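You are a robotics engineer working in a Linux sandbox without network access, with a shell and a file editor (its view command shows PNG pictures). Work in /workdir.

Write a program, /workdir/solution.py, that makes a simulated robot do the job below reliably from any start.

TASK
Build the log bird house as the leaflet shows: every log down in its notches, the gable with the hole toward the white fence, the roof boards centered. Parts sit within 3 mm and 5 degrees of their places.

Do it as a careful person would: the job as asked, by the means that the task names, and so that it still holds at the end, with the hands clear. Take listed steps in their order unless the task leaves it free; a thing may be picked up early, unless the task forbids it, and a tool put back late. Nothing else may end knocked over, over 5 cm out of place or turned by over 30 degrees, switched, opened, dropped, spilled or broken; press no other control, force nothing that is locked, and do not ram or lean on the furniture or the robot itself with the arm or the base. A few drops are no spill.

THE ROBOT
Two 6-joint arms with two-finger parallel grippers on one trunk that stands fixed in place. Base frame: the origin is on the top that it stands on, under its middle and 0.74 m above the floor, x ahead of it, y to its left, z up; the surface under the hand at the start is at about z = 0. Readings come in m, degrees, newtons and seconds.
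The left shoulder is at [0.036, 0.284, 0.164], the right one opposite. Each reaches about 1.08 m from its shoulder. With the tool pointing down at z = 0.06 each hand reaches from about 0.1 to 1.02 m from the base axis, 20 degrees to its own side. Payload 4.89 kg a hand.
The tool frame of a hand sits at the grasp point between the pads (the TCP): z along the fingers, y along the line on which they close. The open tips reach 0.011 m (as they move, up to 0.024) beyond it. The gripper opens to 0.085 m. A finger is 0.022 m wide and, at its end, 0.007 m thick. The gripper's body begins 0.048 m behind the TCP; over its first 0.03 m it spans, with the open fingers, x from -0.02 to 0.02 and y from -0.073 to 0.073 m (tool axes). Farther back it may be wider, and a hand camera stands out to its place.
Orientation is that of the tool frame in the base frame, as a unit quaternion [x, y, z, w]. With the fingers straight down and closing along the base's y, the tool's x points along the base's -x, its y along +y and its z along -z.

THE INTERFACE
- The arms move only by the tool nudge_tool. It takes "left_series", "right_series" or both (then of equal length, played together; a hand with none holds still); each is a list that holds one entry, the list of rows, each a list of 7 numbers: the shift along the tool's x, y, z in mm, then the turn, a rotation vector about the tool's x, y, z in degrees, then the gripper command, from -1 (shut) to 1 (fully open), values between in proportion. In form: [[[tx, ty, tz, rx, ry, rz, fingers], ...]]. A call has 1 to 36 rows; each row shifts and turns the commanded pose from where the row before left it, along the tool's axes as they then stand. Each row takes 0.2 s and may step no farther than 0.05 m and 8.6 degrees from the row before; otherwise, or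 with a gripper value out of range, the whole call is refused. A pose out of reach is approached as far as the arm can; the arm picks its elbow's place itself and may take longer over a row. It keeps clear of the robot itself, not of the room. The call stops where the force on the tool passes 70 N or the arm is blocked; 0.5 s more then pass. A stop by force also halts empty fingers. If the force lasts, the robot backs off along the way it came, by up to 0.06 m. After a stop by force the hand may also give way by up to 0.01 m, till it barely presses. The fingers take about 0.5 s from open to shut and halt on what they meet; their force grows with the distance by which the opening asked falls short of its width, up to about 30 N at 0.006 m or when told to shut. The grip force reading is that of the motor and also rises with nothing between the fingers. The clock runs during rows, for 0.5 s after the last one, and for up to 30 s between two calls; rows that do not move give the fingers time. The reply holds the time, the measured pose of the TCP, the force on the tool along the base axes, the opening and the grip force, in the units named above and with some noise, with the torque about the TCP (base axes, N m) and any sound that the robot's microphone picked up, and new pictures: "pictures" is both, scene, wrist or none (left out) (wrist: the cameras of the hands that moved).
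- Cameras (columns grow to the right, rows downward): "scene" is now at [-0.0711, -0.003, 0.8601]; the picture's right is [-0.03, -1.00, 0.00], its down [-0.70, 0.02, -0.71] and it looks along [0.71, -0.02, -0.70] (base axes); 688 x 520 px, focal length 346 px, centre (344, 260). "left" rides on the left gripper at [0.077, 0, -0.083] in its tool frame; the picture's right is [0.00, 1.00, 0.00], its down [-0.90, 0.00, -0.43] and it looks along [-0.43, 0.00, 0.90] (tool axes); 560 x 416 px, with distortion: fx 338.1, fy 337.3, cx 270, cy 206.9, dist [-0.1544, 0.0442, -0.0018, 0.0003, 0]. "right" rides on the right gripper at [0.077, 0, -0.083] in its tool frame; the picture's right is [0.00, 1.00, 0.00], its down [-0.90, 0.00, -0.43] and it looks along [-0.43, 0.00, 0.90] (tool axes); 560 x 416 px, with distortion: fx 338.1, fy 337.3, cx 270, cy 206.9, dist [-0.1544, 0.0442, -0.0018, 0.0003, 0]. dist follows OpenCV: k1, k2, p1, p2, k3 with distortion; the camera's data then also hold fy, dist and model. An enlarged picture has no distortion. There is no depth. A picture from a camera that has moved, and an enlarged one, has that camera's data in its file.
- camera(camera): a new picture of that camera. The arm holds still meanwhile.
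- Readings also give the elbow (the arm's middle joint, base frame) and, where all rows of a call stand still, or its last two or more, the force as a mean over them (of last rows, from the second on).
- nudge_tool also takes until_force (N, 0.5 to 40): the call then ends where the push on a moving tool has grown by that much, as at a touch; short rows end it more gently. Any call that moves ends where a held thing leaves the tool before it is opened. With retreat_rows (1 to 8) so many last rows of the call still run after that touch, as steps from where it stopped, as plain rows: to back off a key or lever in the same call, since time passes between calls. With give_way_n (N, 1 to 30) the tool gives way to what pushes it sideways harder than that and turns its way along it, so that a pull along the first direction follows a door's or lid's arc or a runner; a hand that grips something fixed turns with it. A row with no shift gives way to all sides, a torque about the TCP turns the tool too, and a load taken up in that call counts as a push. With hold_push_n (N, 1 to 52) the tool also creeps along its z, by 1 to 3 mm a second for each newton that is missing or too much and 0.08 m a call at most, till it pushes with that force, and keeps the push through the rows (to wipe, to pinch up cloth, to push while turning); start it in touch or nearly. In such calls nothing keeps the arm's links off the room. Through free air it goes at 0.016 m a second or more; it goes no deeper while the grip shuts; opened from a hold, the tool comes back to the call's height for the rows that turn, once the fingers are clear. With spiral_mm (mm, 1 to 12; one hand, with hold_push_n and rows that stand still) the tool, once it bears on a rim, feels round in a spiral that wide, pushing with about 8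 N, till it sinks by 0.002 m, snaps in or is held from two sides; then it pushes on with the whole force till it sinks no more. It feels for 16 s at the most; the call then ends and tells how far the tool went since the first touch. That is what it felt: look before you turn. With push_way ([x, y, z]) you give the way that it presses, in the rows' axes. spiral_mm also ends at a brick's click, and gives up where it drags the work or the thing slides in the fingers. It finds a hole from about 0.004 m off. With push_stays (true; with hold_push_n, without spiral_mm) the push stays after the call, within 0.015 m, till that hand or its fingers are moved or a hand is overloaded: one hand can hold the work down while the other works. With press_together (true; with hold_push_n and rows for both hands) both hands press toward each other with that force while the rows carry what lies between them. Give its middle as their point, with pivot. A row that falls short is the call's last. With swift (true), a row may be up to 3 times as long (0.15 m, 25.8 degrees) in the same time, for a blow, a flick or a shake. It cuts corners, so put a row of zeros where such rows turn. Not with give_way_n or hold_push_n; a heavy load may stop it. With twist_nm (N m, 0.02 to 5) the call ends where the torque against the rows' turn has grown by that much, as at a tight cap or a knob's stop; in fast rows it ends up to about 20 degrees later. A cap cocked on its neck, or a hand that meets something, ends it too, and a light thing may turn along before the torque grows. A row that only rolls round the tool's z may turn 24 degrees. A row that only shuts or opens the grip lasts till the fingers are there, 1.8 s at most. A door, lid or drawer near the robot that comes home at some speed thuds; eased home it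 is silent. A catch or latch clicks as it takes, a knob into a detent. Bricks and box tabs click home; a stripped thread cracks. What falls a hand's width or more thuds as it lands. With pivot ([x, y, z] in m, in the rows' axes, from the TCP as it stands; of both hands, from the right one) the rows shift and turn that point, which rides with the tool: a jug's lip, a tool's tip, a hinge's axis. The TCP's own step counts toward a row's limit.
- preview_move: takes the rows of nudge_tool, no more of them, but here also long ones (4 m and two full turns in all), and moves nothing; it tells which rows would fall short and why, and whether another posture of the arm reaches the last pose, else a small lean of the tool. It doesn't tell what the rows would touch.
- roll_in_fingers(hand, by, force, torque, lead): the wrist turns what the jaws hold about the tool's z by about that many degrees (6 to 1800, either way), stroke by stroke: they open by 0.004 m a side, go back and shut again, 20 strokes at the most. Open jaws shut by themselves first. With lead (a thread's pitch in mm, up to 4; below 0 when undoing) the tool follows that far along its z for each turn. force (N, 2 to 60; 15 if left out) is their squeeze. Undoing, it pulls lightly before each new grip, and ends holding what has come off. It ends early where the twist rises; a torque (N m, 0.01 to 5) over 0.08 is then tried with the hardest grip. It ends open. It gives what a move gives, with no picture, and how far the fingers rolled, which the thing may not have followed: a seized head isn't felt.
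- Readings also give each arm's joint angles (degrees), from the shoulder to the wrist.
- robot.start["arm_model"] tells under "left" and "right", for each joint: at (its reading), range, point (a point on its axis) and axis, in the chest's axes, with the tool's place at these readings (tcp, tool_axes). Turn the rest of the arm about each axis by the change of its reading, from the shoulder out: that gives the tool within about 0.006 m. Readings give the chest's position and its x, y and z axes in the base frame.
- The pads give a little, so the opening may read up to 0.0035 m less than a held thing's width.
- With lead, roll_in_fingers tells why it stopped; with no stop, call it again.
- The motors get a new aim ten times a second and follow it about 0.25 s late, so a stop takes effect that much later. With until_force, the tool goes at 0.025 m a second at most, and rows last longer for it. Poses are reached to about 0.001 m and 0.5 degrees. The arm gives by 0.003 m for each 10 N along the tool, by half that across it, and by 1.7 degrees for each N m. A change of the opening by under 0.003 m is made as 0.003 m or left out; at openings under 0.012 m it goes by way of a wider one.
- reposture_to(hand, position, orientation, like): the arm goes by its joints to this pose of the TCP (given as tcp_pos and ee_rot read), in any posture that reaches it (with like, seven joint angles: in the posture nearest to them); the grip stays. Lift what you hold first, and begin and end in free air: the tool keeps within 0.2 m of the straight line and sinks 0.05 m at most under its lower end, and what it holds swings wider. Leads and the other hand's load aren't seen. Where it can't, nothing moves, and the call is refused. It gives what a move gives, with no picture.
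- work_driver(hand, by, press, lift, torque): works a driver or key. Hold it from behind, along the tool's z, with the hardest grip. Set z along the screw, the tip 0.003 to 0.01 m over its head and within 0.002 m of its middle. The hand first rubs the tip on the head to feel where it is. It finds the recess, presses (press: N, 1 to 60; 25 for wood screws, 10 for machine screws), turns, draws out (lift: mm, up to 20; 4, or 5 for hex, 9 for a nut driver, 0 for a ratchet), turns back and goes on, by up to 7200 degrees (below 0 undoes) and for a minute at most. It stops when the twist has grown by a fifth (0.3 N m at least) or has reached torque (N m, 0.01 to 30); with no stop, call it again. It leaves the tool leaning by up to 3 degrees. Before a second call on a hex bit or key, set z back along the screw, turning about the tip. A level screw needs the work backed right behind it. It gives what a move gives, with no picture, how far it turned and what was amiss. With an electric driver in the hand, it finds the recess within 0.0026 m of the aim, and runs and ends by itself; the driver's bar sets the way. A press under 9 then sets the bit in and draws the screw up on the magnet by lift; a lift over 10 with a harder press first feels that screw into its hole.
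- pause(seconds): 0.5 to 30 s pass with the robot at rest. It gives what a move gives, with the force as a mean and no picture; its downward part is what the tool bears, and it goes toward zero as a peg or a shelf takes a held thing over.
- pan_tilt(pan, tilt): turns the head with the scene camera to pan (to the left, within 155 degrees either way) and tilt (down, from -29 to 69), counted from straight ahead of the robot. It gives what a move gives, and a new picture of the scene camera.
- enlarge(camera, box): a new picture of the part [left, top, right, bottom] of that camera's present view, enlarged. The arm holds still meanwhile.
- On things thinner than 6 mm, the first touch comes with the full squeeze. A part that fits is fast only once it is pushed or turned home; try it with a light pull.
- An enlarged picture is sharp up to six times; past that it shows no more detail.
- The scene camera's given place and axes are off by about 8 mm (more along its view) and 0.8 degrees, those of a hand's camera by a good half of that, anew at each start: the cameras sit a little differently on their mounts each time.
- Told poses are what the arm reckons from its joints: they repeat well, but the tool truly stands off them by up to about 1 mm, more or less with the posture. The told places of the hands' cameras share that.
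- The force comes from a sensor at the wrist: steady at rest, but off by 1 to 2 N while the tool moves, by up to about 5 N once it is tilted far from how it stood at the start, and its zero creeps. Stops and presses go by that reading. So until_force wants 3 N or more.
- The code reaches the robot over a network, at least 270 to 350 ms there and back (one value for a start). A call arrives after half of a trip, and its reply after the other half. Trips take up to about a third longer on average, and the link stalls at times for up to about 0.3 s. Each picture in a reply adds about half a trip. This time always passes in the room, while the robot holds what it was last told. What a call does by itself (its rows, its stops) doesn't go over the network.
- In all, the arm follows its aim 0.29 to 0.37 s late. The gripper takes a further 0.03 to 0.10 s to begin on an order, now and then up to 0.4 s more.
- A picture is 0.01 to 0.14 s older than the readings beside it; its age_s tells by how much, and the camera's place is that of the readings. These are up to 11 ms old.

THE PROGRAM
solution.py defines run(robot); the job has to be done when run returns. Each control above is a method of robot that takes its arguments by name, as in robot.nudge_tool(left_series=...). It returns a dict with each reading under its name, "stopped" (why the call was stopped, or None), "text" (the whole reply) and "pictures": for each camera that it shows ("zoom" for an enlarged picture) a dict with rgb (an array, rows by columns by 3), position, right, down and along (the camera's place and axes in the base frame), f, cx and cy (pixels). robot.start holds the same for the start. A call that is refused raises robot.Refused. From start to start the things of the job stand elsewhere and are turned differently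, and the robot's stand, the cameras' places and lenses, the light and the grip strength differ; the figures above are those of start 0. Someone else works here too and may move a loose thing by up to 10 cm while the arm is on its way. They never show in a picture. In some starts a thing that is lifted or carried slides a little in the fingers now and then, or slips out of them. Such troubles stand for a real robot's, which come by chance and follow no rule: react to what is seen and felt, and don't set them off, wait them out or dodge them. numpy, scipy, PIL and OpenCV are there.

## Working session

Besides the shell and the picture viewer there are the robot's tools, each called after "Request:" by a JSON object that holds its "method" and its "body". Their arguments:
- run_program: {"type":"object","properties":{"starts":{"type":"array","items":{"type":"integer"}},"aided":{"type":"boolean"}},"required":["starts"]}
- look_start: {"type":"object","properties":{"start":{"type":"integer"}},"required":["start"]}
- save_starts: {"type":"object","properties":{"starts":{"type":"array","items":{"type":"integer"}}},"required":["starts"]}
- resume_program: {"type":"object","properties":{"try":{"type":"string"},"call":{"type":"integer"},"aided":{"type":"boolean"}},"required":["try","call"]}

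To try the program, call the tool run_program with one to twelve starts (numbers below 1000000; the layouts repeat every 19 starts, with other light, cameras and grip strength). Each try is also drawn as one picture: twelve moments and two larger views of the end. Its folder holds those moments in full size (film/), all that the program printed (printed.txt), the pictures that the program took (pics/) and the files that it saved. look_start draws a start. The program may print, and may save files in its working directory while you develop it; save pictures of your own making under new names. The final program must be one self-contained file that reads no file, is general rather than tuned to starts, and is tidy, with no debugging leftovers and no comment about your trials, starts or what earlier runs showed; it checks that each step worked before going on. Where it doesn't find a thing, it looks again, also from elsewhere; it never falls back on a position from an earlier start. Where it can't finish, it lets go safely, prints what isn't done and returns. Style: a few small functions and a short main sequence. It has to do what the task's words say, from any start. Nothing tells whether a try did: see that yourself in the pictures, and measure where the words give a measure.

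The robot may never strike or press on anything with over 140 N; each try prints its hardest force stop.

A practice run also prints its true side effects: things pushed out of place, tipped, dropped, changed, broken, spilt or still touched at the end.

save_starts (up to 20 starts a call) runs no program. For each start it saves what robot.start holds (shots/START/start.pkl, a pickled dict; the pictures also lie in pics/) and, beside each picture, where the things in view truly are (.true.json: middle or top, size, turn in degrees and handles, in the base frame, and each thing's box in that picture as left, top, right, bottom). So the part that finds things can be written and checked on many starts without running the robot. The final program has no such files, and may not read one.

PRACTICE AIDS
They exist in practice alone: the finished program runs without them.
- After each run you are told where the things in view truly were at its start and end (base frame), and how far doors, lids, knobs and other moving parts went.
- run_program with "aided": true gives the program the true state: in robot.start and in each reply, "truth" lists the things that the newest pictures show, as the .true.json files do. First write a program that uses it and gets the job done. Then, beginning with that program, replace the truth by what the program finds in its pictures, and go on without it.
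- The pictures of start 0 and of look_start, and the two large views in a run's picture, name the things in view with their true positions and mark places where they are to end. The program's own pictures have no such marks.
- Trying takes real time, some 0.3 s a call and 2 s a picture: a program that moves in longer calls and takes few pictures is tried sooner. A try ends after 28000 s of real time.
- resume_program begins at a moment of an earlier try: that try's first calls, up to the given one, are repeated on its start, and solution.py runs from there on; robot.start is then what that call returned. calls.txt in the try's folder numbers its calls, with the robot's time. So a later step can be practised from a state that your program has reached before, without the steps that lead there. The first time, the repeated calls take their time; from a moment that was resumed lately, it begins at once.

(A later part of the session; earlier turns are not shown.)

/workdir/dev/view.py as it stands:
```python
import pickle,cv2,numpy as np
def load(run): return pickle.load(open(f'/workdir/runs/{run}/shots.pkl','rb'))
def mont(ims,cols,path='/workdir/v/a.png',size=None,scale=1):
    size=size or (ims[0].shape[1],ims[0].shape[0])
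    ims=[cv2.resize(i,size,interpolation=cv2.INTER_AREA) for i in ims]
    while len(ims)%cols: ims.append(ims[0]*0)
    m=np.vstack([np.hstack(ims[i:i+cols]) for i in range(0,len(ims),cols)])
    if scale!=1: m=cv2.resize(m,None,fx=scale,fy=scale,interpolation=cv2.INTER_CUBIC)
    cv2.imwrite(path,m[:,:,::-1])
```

```bash
cd /workdir; cat src/h_choose.py src/i_work.py src/j_main.py; cat dev/hook.py dev/build.py dev/show.sh
```

```text
# ---------------------------------------------------------------- choosing what to do next

TAKE_SPARE, TAKE_RISE = 10, 0.065
PUT_SPARE, PUT_RISE = 5, 0.028
MEET_SPARE, MEET_RISE = 14, 0.045
PARKING, DETOUR = 5, 14


def put_costs(bench, arm, place, grasps, stands):
    """How cramped each grasp is at a place, for each of the part's turns."""
    costs = np.full((len(place.kind.turns), len(grasps)), np.inf)
    frames, upright = bench.floor @ place.release @ place.kind.turns, grasps.way[:, 2] > 0.98
    boxes = bench.boxes(arm, [part for part in bench.loose if part.perched], stands=stands)
    costs[:, upright] = cramp(arm.side, frames[:, None], grasps[upright], boxes, PUT_SPARE, PUT_RISE)
    return costs


def prospects(bench, arm, place, stands):
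    """The cost of each grasp for a place: to put the part in with it, or to take a detour to a better grasp."""
    grasps = place.kind.grasps
    return np.minimum(put_costs(bench, arm, place, grasps, stands).min(0) + grasps.cost, DETOUR + 0.3 * grasps.cost)


def choose_grasp(bench, offers):
    """The cost and the best among offers of (costs of the grasps, the stands' parking, arm, part).

    The best is given as the parking, the arm, the part, its frame in the fingers, and the grasp.
    """
    bound, choice = np.inf, None
    for costs, stands, arm, part in sorted(offers, key=lambda offer: offer[0].min()):
        kind, count = part.kind, len(costs)
        angles = (0, -8, 8, -15, 15) if kind.is_round else (0,)
        leans = np.array([flip @ turn('x', angle) for angle in angles for flip in kind.turns])
        frames, boxes = part.pose @ leans, bench.boxes(arm, [part], stands=stands)
        costs = costs + np.repeat(np.abs(angles) / 2, len(kind.turns))[:, None]
        costs[frames[:, 2, :3] @ kind.grasps.tool[:, :3, 2].T > -0.45] = np.inf
        bound, best = cheapest(costs.ravel(), lambda i: cramp(
            arm.side, frames[i // count], kind.grasps[i % count], boxes, TAKE_SPARE, TAKE_RISE), bound)
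        if best is not None:
            choice = stands, arm, part, leans[best // count], kind.grasps[best % count]
    return bound, choice


def choose_part(bench, places):
    """The easiest start on one of the places. Parts that lie on other things go first."""
    offers = []
    for arm, stands in itertools.product(bench.arms, bench.parkings()):
        later = {place: prospects(bench, arm, place, stands) + PARKING * (stands is not bench.stands) for place in places}
        for part in bench.loose:
            fitting = [later[place] for place in places if part.fits(place)]
            if fitting:
                offers.append((np.min(fitting, 0) + part.penalty - 40 * part.perched, stands, arm, part))
    cost, choice = choose_grasp(bench, offers)
    if choice is None:
        raise Trouble(f'no {places[0].kind.name} can be reached')
    print('  cost %.1f' % (cost - choice[2].penalty), 'park' * (choice[0] is not bench.stands))  #D
    return choice


def any_grasp(bench, part, parking=PARKING):
    """The cost and the choice of the easiest way to take a part at all."""
    return choose_grasp(bench, [(part.kind.grasps.cost + parking * (stands is not bench.stands), stands, arm, part)
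                                for arm, stands in itertools.product(bench.arms, bench.parkings())])


def hemmed_in(bench):
    """The parts next to the floor that will be hard to reach once the house stands, each with the cost of that."""
    later = copy.copy(bench)
    later.built, later.loose = bench.built + bench.open_places(), []
    near = [part for part in bench.loose if clearance(part.spine[None], boxes_of(moved(bench.floor, FLOOR)), 1) < 0.1]
    return [(part, any_grasp(later, part, 0)[0]) for part in near]


def held_grasp(arm):
    """The grasp that an arm has on its part, as a list of one."""
    tool = inv(arm.hold)
    return np.rec.array([(tool, unit(-tool[:3, 2] * (0, 1, 1)), round(arm.width / MM), 0)], GRASP)


def choose_place(bench, arm, places):
    """The place, the farther one if there is a choice, and the turn with which an arm can put its part in; or None."""
    shoulder = np.array([0.06, 0.42 * SIDES[arm.side]])
    for place in sorted(filter(arm.part.fits, places), key=lambda place: -np.linalg.norm((bench.floor @ place.pose)[:2, 3] - shoulder)):
        costs = put_costs(bench, arm, place, held_grasp(arm), bench.stands)[:, 0]
        if np.isfinite(costs.min()):
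            return place, place.kind.turns[costs.argmin()]
    return None


def meetings(left, right):
    """Frames for a part that the hands meet at, low ones first; left and right are the tools' poses on the part."""
    wrists = [apply(tool, -WRIST * UP) for tool in (left, right)]
    y = unit(wrists[0] - wrists[1])
    x = unit(np.cross(y, -left[:3, 2] - right[:3, 2]))
    middle = shift(*(left[:3, 3] + right[:3, 3]) / 2)
    middle[:3, :3] = np.column_stack([x, y, np.cross(x, y)])
    return [shift(x, 0, z) @ turn('y', tilt) @ inv(middle) for z in (0.12, 0.2, 0.3) for x in (0.62, 0.7) for tilt in (0, -25, 25)]


def choose_meeting(bench, giver, places):
    """The frame at which the other hand takes a part over, the part's turn in that hand, and its grasp."""
    taker, kind, held = bench.other(giver), giver.part.kind, inv(giver.hold)
    later = np.min([prospects(bench, taker, place, bench.stands) for place in places if giver.part.fits(place)], 0)
    around = boxes_of(TABLE + bench.rail + bench.bodies())
    hand = hand_boxes(held, giver.width + MEET_SPARE * MM) + [capsule_box(*apply(held, np.outer((-0.125, -0.28), UP)), 0.04)]
    for index in np.argsort(np.tile(later, len(kind.turns)), kind='stable'):
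        flip, grasp = kind.turns[index // len(later)], kind.grasps[index % len(later)]
        tools = np.array([flip @ grasp.tool @ shift(z=-back) for back in (0, MEET_RISE)])
        if grasp.way[2] < 0.98 or min(shape_clearance(shape, tools, hand).min() - need
                                      for shape, need in ((fingers(grasp.width + MEET_SPARE), 4 * MM), (PALM, 12 * MM))) < 0:
            continue
        for frame in meetings(*(held, tools[0])[::SIDES[giver.side]]):
            giving = frame @ np.array([held, held @ shift(z=-MEET_RISE)])
            if giver.room(giving, around).min() > 0.01 and taker.room(frame @ tools, around).min() > 0.01 and \
                    arm_clearance(taker.side, frame @ tools, arm_boxes(giver.side, giving[0], giver.width)).min() > 0:
                print('  meeting cost %.1f' % later[index % len(later)])  #D
                return frame, flip, grasp
    raise Trouble(f'the hands find no way to pass the {kind.name}')


def choose_spot(bench, arm):
    """A frame on the bare table at which an arm can set its part down; best one from which it can go straight to its place."""
    kind, grasp = arm.part.kind, held_grasp(arm)
    rest = kind.rest(45 * round(np.arctan2(*grasp.way[0, 1:]) / (45 * DEG)))
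    grid = itertools.product(np.arange(0.62, 0.92, 0.03), np.arange(-0.4, 0.41, 0.04), range(0, 360, 30))
    frames = np.array([shift(x, y) @ turn('z', yaw) @ rest for x, y, yaw in grid])
    costs = np.linalg.norm(frames[:, :2, 3] - arm.pose[:2, 3], axis=1) / 0.2 + frames[:, 0, 3] / 0.1
    things = boxes_of(bench.rail + bench.bodies(stands=bench.stands + bench.homes) + LEAFLET_LANE)
    things += [(back, half, 0.04) for back, half, _ in boxes_of(moved(bench.floor, FLOOR))]
    costs += np.where(shape_clearance(kind.shape, frames, things) > 0.025, 0, np.inf)
    place = next(filter(arm.part.fits, bench.open_places()))
    options = [(prospects(bench, taker, place, stands) + PARKING * (stands is not bench.stands), taker, stands)
               for taker, stands in itertools.product(bench.arms, bench.parkings())]
    later, taker, stands = min(options, key=lambda option: option[0].min())
    now, then = bench.boxes(arm, stands=bench.stands), bench.boxes(taker, stands=stands)

    def further(batch):
        again = cramp(taker.side, frames[batch, None] @ kind.turns, kind.grasps[[later.argmin()]], then, TAKE_SPARE, TAKE_RISE)
        return cramp(arm.side, frames[batch], grasp, now, TAKE_SPARE, TAKE_RISE) + again.min(1).clip(None, DETOUR)

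    best = cheapest(costs, further)[1]
    if best is None:
        raise Trouble(f'there is no free spot for the {kind.name}')
    return frames[best]


# ---------------------------------------------------------------- taking, passing and placing

ROLLED_WIDTHS = {0: 0.02, 45: 0.0224, 90: 0.0216, 135: 0.0224}


def close_on(arm, grasp, tool):
    """Moves the open fingers in and shuts them. Where they don't get the part, they go back."""
    start, opening = arm.pose, arm.asked
    blocked = arm.follow(tool, pace=0.3, until_force=6)
    if not blocked:
        arm.grip(0)
    print('    width %.1f' % (arm.width / MM), blocked)  #D
    if blocked or abs(arm.width - grasp.width * MM) > 3.5 * MM:
        arm.grip(opening)
        arm.follow(start, pace=0.5)
        raise Trouble(f'the {arm.side} hand missed its part')


def see_hold(arm, fresh=False):
    """Measures how the part sits in the fingers, and returns the view. A fresh hold may be rolled or far along the part."""
    view, kind = arm.look(), arm.part.kind
    if arm.width < 0.01:
        arm.part = None
        raise Trouble(f'the {kind.name} slipped out of the fingers')
    expected, slight = arm.pose @ arm.hold, (8, 1.5, 0.5, 0.1, 0.15, 1)
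    if fresh:
        rolls = [roll for roll, width in ROLLED_WIDTHS.items() if abs(arm.width - width) < 1.3 * MM] if kind.is_round else []
        guesses = [expected @ shift(x * MM) @ turn('x', roll) for roll in rolls or [0] for x in range(-75, 76, 15)]
        supports = [Fit([view], [(kind.shape, shift())], guess, slight).support + CLEARLY * (gap(guess, expected)[0] < MM) for guess in guesses]
        print('      guesses', np.array(supports).round())  #D
        expected = guesses[np.argmax(supports)]
    fit = locate([view], kind.shape, expected, slight, (14, 1.5, 8, 0.1, 14, 1))
    print('    held %.2f w %.1f' % (fit.match, arm.width / MM), untwist(inv(arm.pose @ arm.hold) @ fit.pose) / STEP_UNITS)  #D
    note('held', view, [fit])  #D
    if fit.match < 0.4:
        raise Trouble(f'the {kind.name} is not seen in the fingers as it should be')
    arm.hold = inv(arm.pose) @ fit.pose
    return view


def take(bench, arm, part, lean, grasp):
    """Looks at a part from close by, grips it and lifts it."""
    kind, rise = part.kind, shift(*(part.pose @ lean)[:3, :3] @ grasp.way * TAKE_RISE)
    print('  take', arm.side, kind.name, xyyaw(part.pose), descr(kind, grasp), 'lean %d' % np.degrees(np.arcsin(lean[2, 1])))  #D
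    part.penalty += 2
    bench.take_turn(arm)
    arm.asked = (grasp.width + TAKE_SPARE) * MM
    bench.travel(arm, rise @ part.pose @ lean @ grasp.tool)
    view = arm.look()
    spread = (8, 4, 2, 2, 1.5, 2) if part.perched else (22, 6, 0.5, 0.2, 0.1, 3)
    fit = Fit([view], [(kind.shape, shift())], part.pose, spread, bench.bodies([part]))
    print('    match %.2f' % fit.match, untwist(inv(part.pose) @ fit.pose) / STEP_UNITS)  #D
    note('take', view, [fit])  #D
    if fit.match < 0.5 or not (part.perched or stands_out(fit, kind.tint)):
        bench.loose.remove(part)
        raise Trouble(f'the {kind.name} is not where it was')
    part.pose = fit.pose
    tool = part.pose @ lean @ grasp.tool
    arm.follow(rise @ tool)
    close_on(arm, grasp, tool)
    bench.loose.remove(part)
    arm.part, arm.hold = part, inv(grasp.tool)
    arm.follow(rise @ tool, pace=0.5)
    see_hold(arm, fresh=True)


def hand_over(bench, giver, places):
    """Passes a part that is held on its side to the other hand, which takes it upright."""
    taker, kind = bench.other(giver), giver.part.kind
    frame, flip, grasp = choose_meeting(bench, giver, places)
    print('  hand over', giver.side, frame[:3, 3], descr(kind, grasp))  #D
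    back = shift(z=-MEET_RISE)
    bench.take_turn(giver)
    bench.travel(giver, frame @ inv(giver.hold))
    see_hold(giver)
    tool = giver.pose @ giver.hold @ flip @ grasp.tool
    taker.asked = (grasp.width + MEET_SPARE) * MM
    bench.travel(taker, tool @ back)
    close_on(taker, grasp, tool)
    giver.grip(giver.width + MEET_SPARE * MM)
    taker.part, taker.hold, giver.part = giver.part, inv(grasp.tool), None
    giver.follow(giver.pose @ back, pace=0.5)
    bench.take_turn(taker)
    see_hold(taker)
    return taker


def see_house(bench, view, others):
    """Measures where the house stands, as this view has it."""
    fit = Fit([view], bench.house(), level(bench.floor), (5, 5, 0.7, 0.15, 0.15, 2), others)
    print('    house %.2f' % fit.match, xyyaw(fit.pose), (untwist(inv(level(fit.pose)) @ fit.pose) / STEP_UNITS)[2:5])  #D
    note('house', view, [fit])  #D
    if fit.match < 0.35:
        raise Trouble('the house is not seen where it should be')
    bench.floor = fit.pose


def put(bench, arm, place, flip):
    """Lowers the held part into its place, by sight and then by touch, and lets go of it."""
    def tools(*heights):
        return [bench.floor @ place.above(height * MM) @ flip @ inv(arm.hold) for height in heights]

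    print('  put', arm.side, place.name, (place.pose[:3, 3] / MM).round())  #D
    bench.take_turn(arm)
    bench.travel(arm, *tools(PUT_RISE / MM))
    for _ in range(8):
        view = see_hold(arm)
        see_house(bench, view, [(place.kind.shape, arm.pose @ arm.hold)])
        distance, angle = gap(arm.pose, *tools(16))
        if distance < 1.5 * MM and angle < 1:
            jammed = arm.play(tools(16, 16, *np.linspace(14.5, 2.5, 9)), until_force=4)
            print('    down', jammed, 'short %.1f' % (untwist(inv(bench.floor @ place.release) @ arm.measured @ arm.hold)[2] / MM), arm.force)  #D
            if not jammed:
                break
        arm.follow(*tools(16), pace=0.15)
    else:
        raise Trouble(f'the {place.name} does not go down')
    arm.play(tools(1.2, 0))
    print('    home short %.1f' % (untwist(inv(bench.floor @ place.release) @ arm.measured @ arm.hold)[2] / MM), arm.force)  #D
    arm.grip(arm.width + PUT_SPARE * MM)
    part, arm.part = arm.part, None
    arm.follow(bench.floor @ place.release @ shift(z=PUT_RISE) @ flip @ inv(arm.hold), pace=0.3)
    check_seat(bench, arm.look(), part, place)


def check_seat(bench, view, part, place):
    """Counts a place as filled if its part is seen to sit in it; else the part is loose again."""
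    shape = place.kind.shape
    see_house(bench, view, [(shape, bench.floor @ place.pose)])
    seat = bench.floor @ place.pose
    fit = locate([view], shape, seat, (1.2, 1.2, 0.4, 0.3, 0.2, 0.7), (8, 8, 8, 3, 6, 3), bench.fixtures())
    off = np.linalg.norm(apply(fit.pose, place.kind.spine) - apply(seat, place.kind.spine), axis=1).max()
    print('    seated %.2f off %.1f' % (fit.match, off / MM), untwist(inv(seat) @ fit.pose) / STEP_UNITS)  #D
    note('seated', view, [fit])  #D
    if fit.match < 0.4 or off > 3.5 * MM:
        part.pose, part.perched = fit.pose, True
        bench.loose.append(part)
        raise Trouble(f'the {place.name} does not sit in its place')
    bench.built.append(place)


def set_down(bench, arm):
    """Lays the held part on a free spot of the table, and returns that spot."""
    frame = choose_spot(bench, arm)
    print('  set down', xyyaw(frame))  #D
    tool, rise = frame @ inv(arm.hold), shift(z=TAKE_RISE)
    bench.take_turn(arm)
    bench.travel(arm, rise @ tool)
    arm.follow(tool, pace=0.3, until_force=5)
    arm.grip(arm.width + TAKE_SPARE * MM)
    arm.part = None
    arm.follow(rise @ tool, pace=0.5)
    return frame[:3, 3]


def clear_way(bench):
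    """Marks the parts that the house will hem in to go first, or moves one that is needed too late. Tells whether it did."""
    for part, cost in hemmed_in(bench):
        print('  near', part.kind.name, xyyaw(part.pose), round(cost, 1))  #D
        part.penalty = -3 * min(cost, 10)
        if cost > 6 and not part.kind.is_round:
            choice = any_grasp(bench, part)[1]
            if choice:
                bench.park(choice[0])
                take(bench, *choice[1:])
                bench.take_stock([set_down(bench, choice[1])])
                return True
    return False


def fill(bench, step):
    """Brings a part to its place in a step, or to a spot where it is easier to take. Tells whether there was any to do."""
    places = [place for place in step if place not in bench.built]
    if not places:
        return False
    print(places[0].name, 'call', ROBOT._n)  #D
    dump(bench, 'state%d.pkl' % ROBOT._n)  #D
    stands, arm, *choice = choose_part(bench, places)
    bench.park(stands)
    take(bench, arm, *choice)
    if held_grasp(arm).way[0, 2] < 0.98:
        arm = hand_over(bench, arm, places)
    choice = choose_place(bench, arm, places)
    if choice:
        put(bench, arm, *choice)
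    else:
        bench.take_stock([set_down(bench, arm)])
    return True


# ---------------------------------------------------------------- the job

def survey(bench):
    bench.find_stands()
    bench.find_floor()
    bench.set_cameras()
    bench.find_stands()
    bench.homes = list(bench.stands)
    bench.take_stock([])
    dump(bench)  #D


def empty_hands(bench):
    """Sets down what the hands still hold. Returns the spots at which something may have changed."""
    spots = [arm.pose[:3, 3] for arm in bench.arms if gap(arm.pose, arm.rest)[0] > 0.02]
    for arm in bench.arms:
        if arm.part and arm.width > 0.01:
            spots.append(set_down(bench, arm))
        arm.part = None
    return spots


def persist(job, bench, *details):
    """Repeats a job till it has nothing left to do; after a mishap the hands are emptied and the bench is looked over."""
    upset = False
    for _ in range(14):
        try:
            if upset:
                bench.take_stock(empty_hands(bench))
            upset = False
            if not job(bench, *details):
                return
        except Trouble as trouble:
            print(f'Looking again: {trouble}.')
            upset = True
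    raise Trouble('too many tries have failed')


def tidy_up(bench):
    empty_hands(bench)
    bench.park(bench.homes)
    for arm in bench.arms:
        bench.travel(arm, arm.rest)


def build(bench):
    survey(bench)
    persist(clear_way, bench)
    for step in STEPS:
        persist(fill, bench, step)


def run(robot):
    bench = Bench(robot)
    for stage in (build, tidy_up):
        try:
            stage(bench)
        except (Trouble, robot.Refused) as trouble:
            print(f'Stopped: {trouble}.')
    missing = [place.name for place in bench.open_places()]
    print('Not done: ' + ', '.join(missing) + '.' if missing else 'The bird house is built.')


# ---------------------------------------------------------------- dev only
import pickle as _pickle


class _Recorder:
    def __init__(self, robot):
        self._robot, self.start, self.Refused = robot, robot.start, robot.Refused
        self._file = open('log.pkl', 'wb')
        self._n = 0
        self._save('start', {}, robot.start)

    def _save(self, name, args, reply):
        slim = dict(reply)
        slim['pictures'] = {c: {k: v for k, v in p.items() if k != 'rgb'} for c, p in reply.get('pictures', {}).items()}
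        _pickle.dump((name, args, slim), self._file)
        self._file.flush()

    def __getattr__(self, name):
        def call(**args):
            reply = getattr(self._robot, name)(**args)
            self._n += 1
            self._save(name, args, reply)
            text = reply.get('text', '')
            odd = [l for l in text.split('\n') if any(w in l for w in ('leant', 'stopped', 'thud', 'sound', 'short', 'heard'))]
            if odd:
                print('  [call %d t=%s] %s' % (self._n, reply.get('t'), ' | '.join(odd)))
            return reply
        return call


def xyyaw(p):
    return np.array([p[0, 3] * 1000, p[1, 3] * 1000, np.degrees(np.arctan2(p[1, 0], p[0, 0]))]).round(1)


def dump(bench, name='state.pkl'):
    _pickle.dump(dict(floor=bench.floor, stands=bench.stands, homes=bench.homes, built=[(p.name, p.pose) for p in bench.built], rail=[p for _, p in bench.rail], mounts={a.side: a.mount for a in bench.arms}, offsets={a.side: a.offset for a in bench.arms}, arms={a.side: (a.pose, a.asked, a.bias) for a in bench.arms},
                      loose=[(p.kind.name, p.pose, p.hole, p.ring, p.perched) for p in bench.loose]), open(name, 'wb'))


def descr(kind, grasp):
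    G = grasp.tool
    z = G[:3, 2] @ grasp.way
    s = G[0, 3] + G[0, 2] * (-((G[:3, 3] - UP * (0.03 if kind is GABLE_END else 0)) @ grasp.way) / z)
    return '%+d/%+d%s' % (round(s * 1000), round(np.degrees(np.arcsin(-G[0, 2]))), '' if grasp.way[2] > 0.99 else '/r%d' % round(np.degrees(np.arctan2(-grasp.way[1], grasp.way[2]))))


_notes = itertools.count()


def note(name, view, fits):
    im = cv2.resize(view.rgb.clip(0, 255).astype(np.uint8), None, fx=2, fy=2, interpolation=cv2.INTER_CUBIC)
    for fit, good in zip(fits, ((0, 255, 255), (0, 255, 0), (255, 255, 0))):
        for o in fit.outlines:
            if o.view is view:
                for p, f, c in zip(o.pixels, *o.nearest_edges(1.2)):
                    q = (p + 0.5) * 2 - 0.5
                    cv2.circle(im, (int(q[0] * 16), int(q[1] * 16)), 20, good if abs(f) < 1 and c > 0.5 else (255, 0, 0), -1, cv2.LINE_AA, 4)
    cv2.imwrite('n%03d_%s.jpg' % (next(_notes), name), im[:, :, ::-1])


_run = run
_print, _out = print, open('out.txt', 'w')


def print(*args):
    text = ' '.join(map(str, args))
    _out.write(text + '\n')
    _out.flush()
    if text[:1].isupper():
        _print(text[:200])


def run(robot):
    np.set_printoptions(precision=2, suppress=True, linewidth=170)
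    global ROBOT
    ROBOT = _Recorder(robot)
    _run(ROBOT)
import sys,glob,re
parts=sys.argv[1:]
src=sorted(glob.glob('/workdir/src/*.py'))
if parts and len(parts[0])==1: src=[f for f in src if f.split('/')[-1][0]<=parts[0]]; parts=parts[1:]
text=''.join(open(f).read() for f in src+['/workdir/dev/%s.py'%p for p in parts])
if not parts: text=''.join(l for l in text.splitlines(True) if not l.rstrip().endswith('#D'))
open('/workdir/solution.py','w').write(text)
#!/bin/bash
# compact view of a run's dev log
grep -v "stand options\|^stands \|locate\|guesses" runs/$1/out.txt | sed 's/stopped in row \([0-9]*\).*\( short -\?[0-9]\)/row \1\2/; s/  */ /g; s/\[ /[/g; s/the commanded pose.*//' | cut -c1-${2:-200}
```

```bash
cd /workdir; ls runs/017_start11 | head -20; ls runs/017_start11 | wc -l; bash dev/show.sh 017_start11 170 | head -260
```

```text
calls.txt
film
film.png
log.pkl
n000_take.jpg
n001_held.jpg
n002_held.jpg
n003_house.jpg
n004_held.jpg
n005_house.jpg
n006_house.jpg
n007_seated.jpg
n008_take.jpg
n009_held.jpg
n010_held.jpg
n011_house.jpg
n012_held.jpg
n013_house.jpg
n014_house.jpg
n015_seated.jpg
184
calibration 6 [1.4 0.41 0.35 1.08 0.4 0.48] [5.6 -1.17 -0.06 0.01 0.09 -0.64]
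left mount [-0.75 5.95 3.12 -0.2 -0.17 0.39] [809. -93.4 1.7]
calibration 6 [1.04 0.66 1. 1.17 0.29 0.4 ] [1.06 -1.35 -0.26 -0.07 0.05 -0.07]
right mount [1.1 0.13 -3.36 0.52 -0.04 0.15] [810.1 -94.7 1.7]
rail [-0. -703.8 0. ] 0.9182620921439417
loose 10 19 l [878. -326. -1.] 0.89 | s [644. -57. 81.] 0.88 | g [630. 126. -58.] 0.88 | g [767. 170. -91.] 0.85 | l [924. -268. -1.] 0.83 | s [773. -547. -67.] 0.88 | s 
gable [629.6 127.2 -58.1] 0.8853042717065355 ring 0.11459717
gable [766.4 170.5 -91.3] 0.8727649192518065 ring 0.7651932
 near long log [877.8 -325.7 -0.9] 0.0
 near short log [643.8 -57.4 81.1] 3.1
 near gable [630.1 126.3 -58.3] 0.0
 near gable [767.1 170. -91.3] 0.0
 near long log [923.9 -268.5 -0.7] 0.0
 near short log [772.9 -547. -67.2] 0.0
 near short log [687.3 -216.1 2.8] 0.1
 near roof board [930.2 198.8 -6. ] 0.1
 near long log [905.8 129.8 4.3] 0.1
 near roof board [1001.5 -89.5 -80.8] inf
 near long log [909.6 -427.7 1.4] 0.0
 near long log [918.8 -570. 34.6] 0.0
 near long log [909.6 -384.9 1.1] 0.0
 near long log [926.3 -222. 4.7] 1.6
 near short log [651. -353.8 -12.8] 0.0
 near short log [571.4 -538.1 -11.9] 0.0
 near short log [731.6 -280.2 0.7] 0.0
 near roof board [830. 369. -7.9] 0.1
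 near roof board [894.8 266.6 -2. ] 0.1
short log in layer 1 call 71
 cost 0.9 
 take left short log [643.8 -57.4 81.1] +10/+16 lean 0
 match 0.71 [1.07 -1.01 0.66 -0. 0.01 0.07]
 width 20.0 None
 held 0.83 w 20.0 [-0.24 0.2 -0.08 -0. -0.01 -0.02]
 put left short log in layer 1 [-60. 0. 33.]
 held 0.52 w 20.0 [-0.45 -0.1 0.17 0. -0. 0.09]
 house 0.66 [809.5 -93.4 1.8] [-0.48 0.05 0.03]
 held 0.60 w 20.0 [-0.25 0.01 0.41 0. 0.01 -0.01]
 house 0.61 [809.6 -93.7 1.7] [-0.56 0.07 0.04]
 down None short 3.6 [0.3 0.1 0.1]
 home short 1.6 [0.7 0.4 2.5]
 house 0.71 [809.5 -93.5 1.7] [-0.35 0. 0.05]
 seated 0.75 off 0.9 [0.38 -0.4 0.43 -0.01 -0.03 0.26]
short log in layer 1 call 87
 cost 5.0 park
 take right short log [687.3 -216.1 2.8] +0/+0 lean 0
 match 0.91 [0.26 0.91 0.51 -0. 0.01 -0.04]
 width 20.0 None
 held 0.81 w 20.0 [-0.71 0.15 -0.01 -0. 0.01 0.01]
 put right short log in layer 1 [60. 0. 33.]
 held 0.63 w 20.0 [-0.06 0.09 -0.03 -0. 0.06 0.04]
 house 0.67 [809.3 -94.3 1.6] [-0.08 0.06 0.03]
 held 0.69 w 20.0 [-0.02 -0.01 0.07 -0. 0.05 -0.03]
 house 0.68 [809.2 -94.5 1.7] [-0.01 0.09 0.05]
 down None short 2.5 [-1.2 -1. 0.2]
 home short 0.5 [-1.1 -1.2 0.8]
 house 0.68 [809.4 -94.4 1.6] [0.1 0.07 0.07]
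 seated 0.83 off 0.6 [0.04 -0.03 0.47 -0. -0.02 -0.24]
long log in layer 1 call 126
 cost 0.0 
 take right long log [926.3 -222. 4.7] +0/+0 lean 0
 match 0.93 [1.64 0.07 0.3 0. 0.01 -0.03]
 width 20.0 None
 held 0.88 w 20.0 [0.14 0.25 0.07 0. -0.06 0.21]
 put right long log in layer 1 [0. 45. 44.]
 held 0.81 w 20.0 [-0.01 -0.04 -0.03 0. -0.06 -0.11]
 house 0.72 [809.9 -93.9 1.7] [-0.31 0.12 0.08]
 held 0.76 w 20.0 [-0.01 -0.03 0. -0. -0.04 -0.04]
 house 0.74 [809.7 -94.1 1.7] [-0.22 0.06 0.08]
 down None short 2.2 [-0.8 -0.5 -0.2]
 home short 0.6 [-0.5 -0.5 1.6]
 house 0.72 [809.8 -94. 1.8] [-0.15 0.16 0.04]
 seated 0.73 off 0.4 [-0.06 -0.09 0.26 0. -0.08 0.1 ]
long log in layer 1 call 142
 cost 0.0 
 take right long log [877.8 -325.7 -0.9] +0/+0 lean 0
 match 0.91 [0.82 0.07 0.45 -0. -0. 0.01]
 width 20.0 None
 held 0.88 w 20.0 [-0.3 0.28 0.01 0. 0.04 -0.17]
 put right long log in layer 1 [0. -45. 44.]
 held 0.78 w 20.0 [-0. 0. 0.03 0. 0.05 -0.01]
 house 0.80 [809.4 -93.6 1.7] [-0.59 -0.09 0.06]
 held 0.71 w 20.0 [-0.01 -0.01 0.05 0. 0.05 0.02]
 house 0.78 [809.3 -93.6 1.7] [-0.63 -0.12 0.04]
 down None short 2.3 [-1.3 -0.2 0.2]
 home short 0.8 [-2.2 -0.7 2.5]
 house 0.73 [809.7 -93.7 1.9] [-0.53 -0.11 0.04]
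 seated 0.70 off 0.9 [-0.28 0.27 0.52 -0.01 -0.1 0.21]
short log in layer 2 call 158
 cost 0.0 
 take right short log [772.9 -547. -67.2] +0/+0 lean 0
 match 0.88 [0.25 0.56 0.68 0. -0.02 -0.03]
 width 20.0 None
 held 0.85 w 20.0 [-0.13 0.16 0.16 -0. -0.08 -0.24]
 put right short log in layer 2 [60. 0. 55.]
 held 0.68 w 20.0 [-0.21 0.06 0.26 0. 0.01 0.15]
 house 0.70 [809.1 -94.3 1.7] [0.01 -0.12 -0.1 ]
 held 0.73 w 20.0 [-0.03 0.02 0.06 0. 0.01 0.04]
 house 0.71 [809. -94.3 1.7] [0.07 -0.17 -0.09]
 down None short 2.4 [-0.8 -0.4 0.2]
 home short 0.7 [-0.4 -0.7 0.6]
 house 0.71 [809.4 -94.4 1.7] [0.19 -0.17 -0.08]
 seated 0.84 off 0.6 [-0.11 -0.07 0.54 -0. -0.05 -0.03]
short log in layer 2 call 174
 cost 0.0 
 take right short log [651. -353.8 -12.8] +0/+0 lean 0
 match 0.89 [-0.43 -0.07 0.45 -0.01 -0.01 -0. ]
 width 20.0 None
 held 0.85 w 20.0 [-0.07 0.17 -0.25 -0. -0.05 0.14]
 put right short log in layer 2 [-60. 0. 55.]
 held 0.72 w 20.0 [-0.05 0.01 -3.09 0. -0.03 -0.15]
 house 0.75 [809.5 -94.2 1.7] [0.11 -0.13 0.05]
 held 0.74 w 20.0 [-0.01 -0. 0.03 0. 0. -0.01]
 house 0.80 [809.4 -94.2 1.8] [0.06 -0.18 0.02]
 down None short 4.2 [-1.3 -1.6 2.5]
 home short 0.3 [-0.7 -0.3 -0.2]
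 house 0.78 [809.5 -94.2 1.7] [0.2 -0.19 0.02]
 seated 0.81 off 0.7 [0.48 0.03 0.4 -0.01 -0.08 0.17]
long log in layer 2 call 190
 cost 0.0 
 take right long log [923.9 -268.5 -0.7] +0/+0 lean 0
 match 0.92 [0.67 -0.33 0.47 -0. 0.01 -0.06]
 width 20.0 None
 held 0.88 w 20.0 [0.55 0.22 -0.28 0. -0.01 0.13]
 put right long log in layer 2 [0. 45. 66.]
 held 0.74 w 20.0 [-0.05 -0.04 0.06 0. 0.03 -0.06]
 house 0.80 [809.5 -93.9 1.8] [-0.63 -0.04 0.14]
 held 0.71 w 20.0 [0.03 -0. -0.03 0. 0.02 -0.01]
 house 0.77 [809.6 -93.8 1.8] [-0.43 -0.06 0.12]
 down None short 2.6 [-0.9 -0.3 0.1]
 home short 0.8 [-1.3 -1. 1.9]
 house 0.78 [809.5 -93.7 1.8] [-0.41 0.05 0.08]
 seated 0.78 off 0.6 [-0.18 0.05 0.39 -0. -0.11 -0.09]
long log in layer 2 call 206
 cost 0.0 
 take right long log [909.6 -427.7 1.4] +0/+0 lean 0
 match 0.91 [-0.36 0.78 0.41 -0. 0.01 -0.07]
 width 20.0 None
 held 0.88 w 20.0 [0.01 0.19 -0.04 0. -0.07 0.09]
 put right long log in layer 2 [0. -45. 66.]
 held 0.74 w 20.0 [-0.03 -0.03 0.04 0. -0.03 -0.06]
 house 0.79 [809.4 -93.7 1.7] [-0.17 0.01 0.03]
 held 0.73 w 20.0 [0.03 0. -0.01 0. -0.02 0. ]
 house 0.78 [809.4 -93.6 1.7] [-0.07 -0.02 0.06]
 down None short 2.2 [-1. -0.4 -0.1]
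 home short 0.1 [-1.1 -0.1 1.8]
 house 0.81 [809.4 -93.5 1.7] [-0.02 -0. 0.01]
 seated 0.75 off 0.6 [0.52 0.09 0.23 -0. -0.05 0.02]
short log in layer 3 call 222
 cost 0.0 
 take right short log [571.4 -538.1 -11.9] +0/+0 lean 0
 match 0.92 [0.05 -0.07 0.51 -0. -0.01 -0.05]
 width 20.0 None
 held 0.84 w 20.0 [-0.28 0.12 0.11 -0. -0.04 0.11]
 put right short log in layer 3 [60. 0. 77.]
 held 0.73 w 20.0 [-0.29 0.09 -2.06 0. 0.3 -0.13]
 house 0.75 [809.3 -94. 1.7] [0.17 0.03 0.03]
 held 0.72 w 20.0 [-0.01 -0.01 -0.03 0. -0.01 -0. ]
 house 0.73 [809.3 -94.3 1.7] [0.06 -0.05 0.08]
 down None short 2.9 [-1.3 -0.8 0. ]
 home short 0.9 [-0.7 -0.7 0.7]
 house 0.74 [809.3 -94.1 1.7] [-0.02 -0. 0.03]
 seated 0.79 off 0.9 [0.62 -0.13 0.12 -0.01 -0.03 0.45]
short log in layer 3 call 238
 cost 0.0 
 take right short log [731.6 -280.2 0.7] +0/+0 lean 0
 match 0.92 [-0.25 -0.05 0.4 -0. -0. 0.03]
 width 20.0 None
 held 0.85 w 20.0 [-0.06 0.17 -0.11 0. -0.01 0.04]
 put right short log in layer 3 [-60. 0. 77.]
 held 0.65 w 20.0 [-0.16 0.07 0.09 -0. 0.06 0.02]
 house 0.77 [809.5 -94.2 1.8] [-0.05 -0.14 0.05]
 held 0.67 w 20.0 [-0.14 -0.01 0.15 0. 0.06 -0.02]
 house 0.74 [809.3 -94.1 1.8] [-0.19 -0.1 -0. ]
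 down None short 3.9 [-0.6 -1.3 3.1]
 home short 0.3 [-1.1 -0.4 1. ]
 house 0.78 [809.5 -94.2 1.7] [0.12 -0.24 0.17]
 seated 0.82 off 0.7 [0.65 0.12 0.27 -0.01 -0.04 -0. ]
long log in layer 3 call 254
 cost 0.0 
 take right long log [918.8 -570. 34.6] +0/+0 lean 0
 match 0.92 [-0.31 0.06 0.26 0. 0.02 -0.12]
 width 20.0 None
 held 0.84 w 20.0 [-0.02 0.27 -0.2 -0. -0.04 0.13]
 put right long log in layer 3 [0. 45. 88.]
 held 0.84 w 20.0 [-0.06 -0.1 -5.18 0. -0.08 -0.12]
 house 0.75 [809.4 -93.5 1.8] [-0.18 -0.09 0.2 ]
 held 0.79 w 20.0 [-0. -0. -0.02 0. 0. 0.01]
 house 0.75 [809.6 -93.7 1.7] [-0.36 -0.2 0.15]
 down None short 1.9 [-0.7 -0.2 -0.6]
 home short 0.6 [-1.4 -0.6 1.4]
 house 0.73 [809.5 -93.7 1.8] [-0.26 -0.08 0.09]
 seated 0.86 off 0.5 [0.35 0.1 0.16 -0.01 -0.05 0.11]
long log in layer 3 call 270
 cost 0.0 
 take right long log [909.6 -384.9 1.1] +0/+0 lean 0
 match 0.92 [0.37 0.16 0.27 -0. 0.01 0.06]
 width 20.0 None
 [call 276 t=698.9] stopped in row 5 (right hand): the held thing left the tool; 
Looking again: the long log slipped out of the fingers.
loose 1 8 l [911. -404. 2.] 0.66
long log in layer 3 call 279
 cost 0.0 
 take right long log [910.8 -403.9 2.3] +0/+0 lean 0
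 match 0.47 [0.35 0.66 0.03 -0.01 0.01 -0.08]
Looking again: the long log is not where it was.
loose 1 8 g [928. -404. 2.] 0.62 | r [1003. -88. -81.] 0.64
loose 8 8 l [906. 130. 4.] 0.87 | g [767. 170. -91.] 0.83 | g [630. 126. -58.] 0.88 | r [830. 369. -8.] 0.88 | r [930. 199. -6.] 0.87 | r [1002. -90. -81.] 0.76 | l [911.
long log in layer 3 call 302
 cost 0.0 
 take right long log [910.7 -404.9 2.3] +0/+0 lean 0
 match 0.49 [0.3 1.52 -0.08 -0.01 0.01 -0.03]
Looking again: the long log is not where it was.
loose 1 7 g [928. -404. 2.] 0.64
loose 8 8 l [906. 131. 4.] 0.88 | g [767. 170. -91.] 0.83 | g [630. 126. -58.] 0.88 | r [830. 369. -8.] 0.88 | r [930. 199. -6.] 0.83 | r [1002. -90. -81.] 0.75 | l [911.
long log in layer 3 call 325
 cost 0.0 
 take right long log [910.7 -405. 2.2] +0/+0 lean 0
 match 0.49 [0.14 1.91 -0.05 -0.01 0.01 -0.07]
Looking again: the long log is not where it was.
loose 1 8 l [911. -404. 2.] 0.66 | r [1004. -88. -81.] 0.60
long log in layer 3 call 329
 cost 0.0 
 take right long log [910.9 -404.3 2.5] +0/+0 lean 0
 match 0.48 [0.04 -0.62 -0.07 0.01 0.01 -0.1 ]
Looking again: the long log is not where it was.
loose 1 8 g [905. -405. 2.] 0.63
loose 8 8 l [906. 130. 4.] 0.89 | g [767. 170. -91.] 0.85 | g [630. 126. -58.] 0.89 | r [830. 369. -8.] 0.88 | r [930. 199. -6.] 0.87 | l [911. -405. 2.] 0.76 | r [1002. 
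long log in layer 3 call 352
 cost 0.0 
 take right long log [910.6 -404.7 2.3] +0/+0 lean 0
 match 0.49 [0.35 1.45 -0.04 -0.01 0.01 -0.09]
Looking again: the long log is not where it was.
loose 1 8 g [905. -405. 2.] 0.61 | r [1003. -88. -81.] 0.63
loose 8 8 l [906. 131. 4.] 0.88 | g [630. 126. -58.] 0.89 | g [767. 170. -91.] 0.82 | r [830. 369. -8.] 0.88 | r [930. 199. -6.] 0.85 | l [911. -404. 2.] 0.75 | r [1003. 
long log in layer 3 call 374
 cost 0.0 
 take right long log [910.6 -404.5 2.2] +0/+0 lean 0
 match 0.49 [0.24 1.11 0.03 -0.01 0.01 -0.03]
Looking again: the long log is not where it was.
loose 1 8 g [897. -405. 2.] 0.65 | r [1004. -87. -80.] 0.63
loose 8 8 l [906. 130. 4.] 0.88 | g [630. 126. -58.] 0.91 | g [767. 170. -91.] 0.82 | r [830. 369. -8.] 0.87 | r [930. 199. -6.] 0.85 | l [910. -405. 2.] 0.76 | r [1002. 
long log in layer 3 call 396
 cost 0.0 
 take right long log [910.5 -404.7 2.4] +0/+0 lean 0
 match 0.49 [0.6 1.4 -0.03 -0.01 0.01 -0.17]
Looking again: the long log is not where it was.
loose 1 7 g [905. -405. 2.] 0.63
loose 8 8 l [906. 130. 4.] 0.87 | g [767. 170. -91.] 0.83 | g [630. 126. -58.] 0.88 | r [830. 369. -8.] 0.88 | r [930. 199. -6.] 0.83 | r [1002. -90. -81.] 0.77 | l [911.
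long log in layer 3 call 419
 cost 0.0 
 take right long log [910.8 -404.6 2.3] +0/+0 lean 0
 match 0.49 [0.31 1.48 0.01 -0.01 0. -0.03]
Looking again: the long log is not where it was.
loose 1 8 g [916. -404. 2.] 0.65 | r [1003. -88. -81.] 0.67
loose 8 8 l [906. 130. 4.] 0.87 | g [630. 126. -58.] 0.90 | g [767. 170. -91.] 0.83 | r [830. 369. -8.] 0.87 | r [930. 199. -6.] 0.87 | r [1002. -91. -80.] 0.77 | l [911.
long log in layer 3 call 441
 cost 0.0 
 take right long log [910.7 -404.7 2.2] +0/+0 lean 0
 match 0.50 [0.4 -0.18 -0.04 0.01 0.01 0.15]
 width 21.6 None
```

```bash
cd /workdir; bash dev/show.sh 017_start11 220 | sed -n '261,400p'; ls runs/017_start11/*.jpg | tail -50 | xargs -n1 basename | tr '\n' ' '
```

```text
 held 0.90 w 21.6 [-0.09 0.22 -0.16 90. -0.09 0.18]
 meeting cost 2.0
 hand over right [0.61 -0.01 0.1 ] +30/+25
 held 0.93 w 21.6 [-0.01 -0.16 -0.07 0. -0.03 0.03]
 width 20.0 None
 held 0.79 w 20.0 [0.97 -0.26 -0.53 0. -0.03 0.38]
 put left long log in layer 3 [0. -45. 88.]
 held 0.62 w 20.0 [0.63 0.23 -0.02 0. -0. 0.05]
 house 0.72 [809.4 -93.9 1.8] [0.23 -0.08 0.03]
 held 0.57 w 20.0 [0.07 -0. 0.05 0. 0.01 -0.02]
 house 0.74 [809.4 -94.3 1.8] [0.18 -0.07 0.04]
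 down None short 2.4 [-0.7 0.1 1.5]
 home short 0.0 [-0.5 0.1 1.4]
 house 0.75 [809.6 -94.2 1.9] [0.1 -0.05 0.08]
 seated 0.67 off 0.4 [0.2 0.01 -0.23 -0. -0.03 0.16]
gable with the hole call 466
 cost 0.0 
 take right gable [630.1 126.4 -58.3] +0/+0 lean 0
 match 0.96 [-0.88 0.5 0.6 -0.04 -0.03 0.14]
 width 20.0 None
 held 0.88 w 20.0 [0.25 0.22 -0.56 -0.01 -0.02 0.07]
 put right plain gable [-60. 0. 88.]
 [call 475 t=1302.0] stopped in row 11 (right hand): the held thing left the tool; 
Looking again: the right arm did not get through (stopped in row 11 (right hand): the held thing left the tool; 
loose 1 7 g [599. -78. -8.] 0.94 | g [766. 170. -91.] 0.84
gable [599.3 -77.6 -8.1] 0.9541748107280517 ring 0.061068084
gable with the hole call 479
 cost 1.0 
 take right gable [766.2 170.4 -91.3] +12/+16 lean 0
 match 0.94 [-0.12 0.58 0.71 -0.03 -0.02 -0.05]
 width 20.0 None
 held 0.94 w 20.0 [-0.07 0.15 -0.08 -0. -0.04 0.04]
 put right gable with the hole [60. 0. 88.]
 held 0.88 w 20.0 [-0.03 -0. 0.13 0. -0.01 -0.01]
 house 0.80 [809.5 -94.6 1.7] [-0.03 -0.11 0.08]
 held 0.87 w 20.0 [0.01 0.01 0.04 0. -0.01 0. ]
 house 0.79 [809.7 -94.2 1.7] [0.06 -0.09 0.09]
 down None short 3.2 [-0.4 -0.1 -0.8]
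 home short 1.1 [-0.4 -0.4 -0.1]
 house 0.80 [809.7 -94.1 1.7] [-0.05 -0.01 0.08]
 seated 0.87 off 0.9 [0.01 -0.25 0.57 -0. 0.1 0.24]
plain gable call 495
 cost 14.0 
 take right gable [598.9 -78.2 -8.1] +0/+0/r-90 lean 0
 match 0.88 [-0.48 1.12 -0.82 -0.05 0.05 -0.23]
 width 58.1 None
 held 0.86 w 58.1 [-0.31 -1.22 0.53 0.01 -0.13 0.06]
 meeting cost 1.6
 hand over right [0.61 -0.02 0.09] +24/+25
 held 0.84 w 58.1 [0.01 -0.2 0.01 0.01 -0.06 0.06]
 width 20.0 None
 held 0.29 w 20.0 [2.62 1.99 -0.07 -0. -0.01 -0.17]
Looking again: the gable is not seen in the fingers as it should be.
 set down [620. -0. 90.]
 [call 513 t=1391.4] stopped in row 5 (left hand): the held thing left the tool; 
loose 2 6 g [606. -40. 80.] 0.89 | l [907. 132. 4.] 0.88 | r [895. 268. -2.] 0.88 | r [930. 200. -6.] 0.68
plain gable call 520
 cost 14.0 
 take right gable [605.8 -40.2 80.2] +0/+8/r-90 lean 0
 match 0.89 [0.05 -1.48 -0.42 -0.04 0.1 -0.22]
 width 60.8 None
 held 0.86 w 60.8 [-0.67 -0. -0.57 0.02 -0.02 0.63]
 meeting cost 1.6
 hand over right [0.61 -0.02 0.09] +24/+25
 held 0.83 w 60.8 [-0.1 0. 0.01 0.01 0.04 -0.02]
 width 20.0 None
 held 0.87 w 20.0 [-0.27 0.13 0.57 -0.04 -0.04 -0.07]
 put left plain gable [-60. 0. 88.]
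 held 0.86 w 20.0 [2.04 -0.07 -2.43 0.01 -4.02 0.09]
 house 0.75 [809.7 -93.6 1.9] [-0.33 -0.03 0.1 ]
 held 0.87 w 20.0 [-0. 0. 0.01 -0.01 0. -0.02]
 house 0.75 [809.6 -93.3 1.9] [-0.45 -0.06 0.09]
 down None short 3.0 [2.2 0.3 0.7]
 home short 1.0 [2. -0.2 2.1]
 house 0.72 [809.8 -93.5 1.9] [-0.27 -0.08 0.05]
 seated 0.82 off 0.6 [-0.34 -0.27 0.4 0.06 -0.05 0.01]
ridge log call 545
 cost 3.9 
 take left long log [906.7 132.1 4.2] +30/+25 lean 0
 match 0.92 [-0.67 -1.75 0.29 -0.01 0.01 0.13]
 width 20.0 None
 held 0.86 w 20.0 [0.97 0.2 0.12 -0. 0.01 0.04]
 put left ridge log [0. 0. 146.]
 held 0.59 w 20.0 [-0.06 -0.02 0.1 0. 0. 0.09]
 house 0.70 [809.6 -94.1 1.8] [-0.16 -0.07 0.17]
 held 0.79 w 20.0 [1.2 -0.17 2.04 0. 0.1 -0.13]
 house 0.72 [809.3 -94. 1.8] [-0.09 -0.11 0.12]
 held 0.72 w 20.0 [0.09 -0.02 0.13 -0. 0.01 0.06]
 house 0.71 [809.6 -94.1 1.8] [-0.14 -0.11 0.13]
 [call 560 t=1501.9] stopped in row 11 (left hand): the force on the tool changed by as much as was asked; 
 down row 11 short 7.0 [-0.4 0. 2.2]
 held 0.75 w 20.0 [-0.07 0.01 -0.02 0. 0.01 0.03]
 house 0.70 [809.7 -94. 1.8] [-0.28 -0.09 0.21]
 [call 563 t=1508.5] stopped in row 11 (left hand): the force on the tool changed by as much as was asked; 
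 down row 11 short 6.5 [-0.5 -0.4 2. ]
 held 0.76 w 20.0 [0.03 -0.01 0.04 -0. 0.01 -0.02]
 house 0.70 [809.5 -94.1 1.8] [-0.17 -0.11 0.28]
 [call 566 t=1515.0] stopped in row 11 (left hand): the force on the tool changed by as much as was asked; 
 down row 11 short 7.3 [0.2 -0.5 1.9]
 held 0.79 w 20.0 [-0.01 0.01 -0.03 0. 0. -0.05]
 house 0.71 [809.9 -93.8 1.8] [-0.1 -0.1 0.3]
 [call 569 t=1521.6] stopped in row 11 (left hand): the force on the tool changed by as much as was asked; 
 down row 11 short 6.8 [-0.2 0.2 1.5]
 held 0.68 w 20.0 [-0.05 0.01 0. -0. 0.01 0.06]
 house 0.70 [809.8 -94. 1.8] [-0. -0.12 0.36]
 [call 572 t=1528.0] stopped in row 11 (left hand): the force on the tool changed by as much as was asked; 
 down row 11 short 7.1 [0.2 0.3 2.7]
 held 0.69 w 20.0 [0.03 -0. 0.02 -0. 0.01 -0.01]
 house 0.70 [809.8 -94. 1.8] [0.02 -0.14 0.36]
 [call 575 t=1534.5] stopped in row 11 (left hand): the force on the tool changed by as much as was asked; 
 down row 11 short 7.2 [0.3 0.2 3. ]
Looking again: the ridge log does not go down.
Looking again: there is no free spot for the long log.
Looking again: there is no free spot for the long log.
Looking again: there is no free spot for the long log.
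Looking again: there is no free spot for the long log.
Looking again: there is no free spot for the long log.
Looking again: there is no free spot for the long log.
Looking again: there is no free spot for the long log.
Looking again: there is no free spot for the long log.
Looking again: there is no free spot for the long log.
Looking again: there is no free spot for the long log.
Looking again: there is no free spot for the long log.
Looking again: there is no free spot for the long log.
Looking again: there is no free spot for the long log.
Stopped: too many tries have failed.
Stopped: there is no free spot for the long log.
Not done: ridge log, lower roof board, lower roof board, upper roof board, upper roof board.
n099_held.jpg n100_held.jpg n101_held.jpg n102_house.jpg n103_held.jpg n104_house.jpg n105_house.jpg n106_seated.jpg n107_take.jpg n108_held.jpg n109_take.jpg n110_held.jpg n111_held.jpg n112_house.jpg n113_held.jpg n114_house.jpg n115_house.jpg n116_seated.jpg n117_take.jpg n118_held.jpg n119_held.jpg n120_held.jpg n121_take.jpg n122_held.jpg n123_held.jpg n124_held.jpg n125_held.jpg n126_house.jpg n127_held.jpg n128_house.jpg n129_house.jpg n130_seated.jpg n131_take.jpg n132_held.jpg n133_held.jpg n134_house.jpg n135_held.jpg n136_house.jpg n137_held.jpg n138_house.jpg n139_held.jpg n140_house.jpg n141_held.jpg n142_house.jpg n143_held.jpg n144_house.jpg n145_held.jpg n146_house.jpg n147_held.jpg n148_house.jpg 
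```

```bash
cd /workdir; cat dev/mn.py; python3 dev/mn.py 017_start11 2 0.7 120 133 135 137 138 147
```

```text
import sys,glob; sys.path.insert(0,'/workdir/dev')
from view import *
run=sys.argv[1]; ims=[cv2.imread(glob.glob(f'/workdir/runs/{run}/n{int(k):03d}_*.jpg')[0])[:,:,::-1] for k in sys.argv[4:]]
mont(ims,int(sys.argv[2]),scale=float(sys.argv[3]))
```

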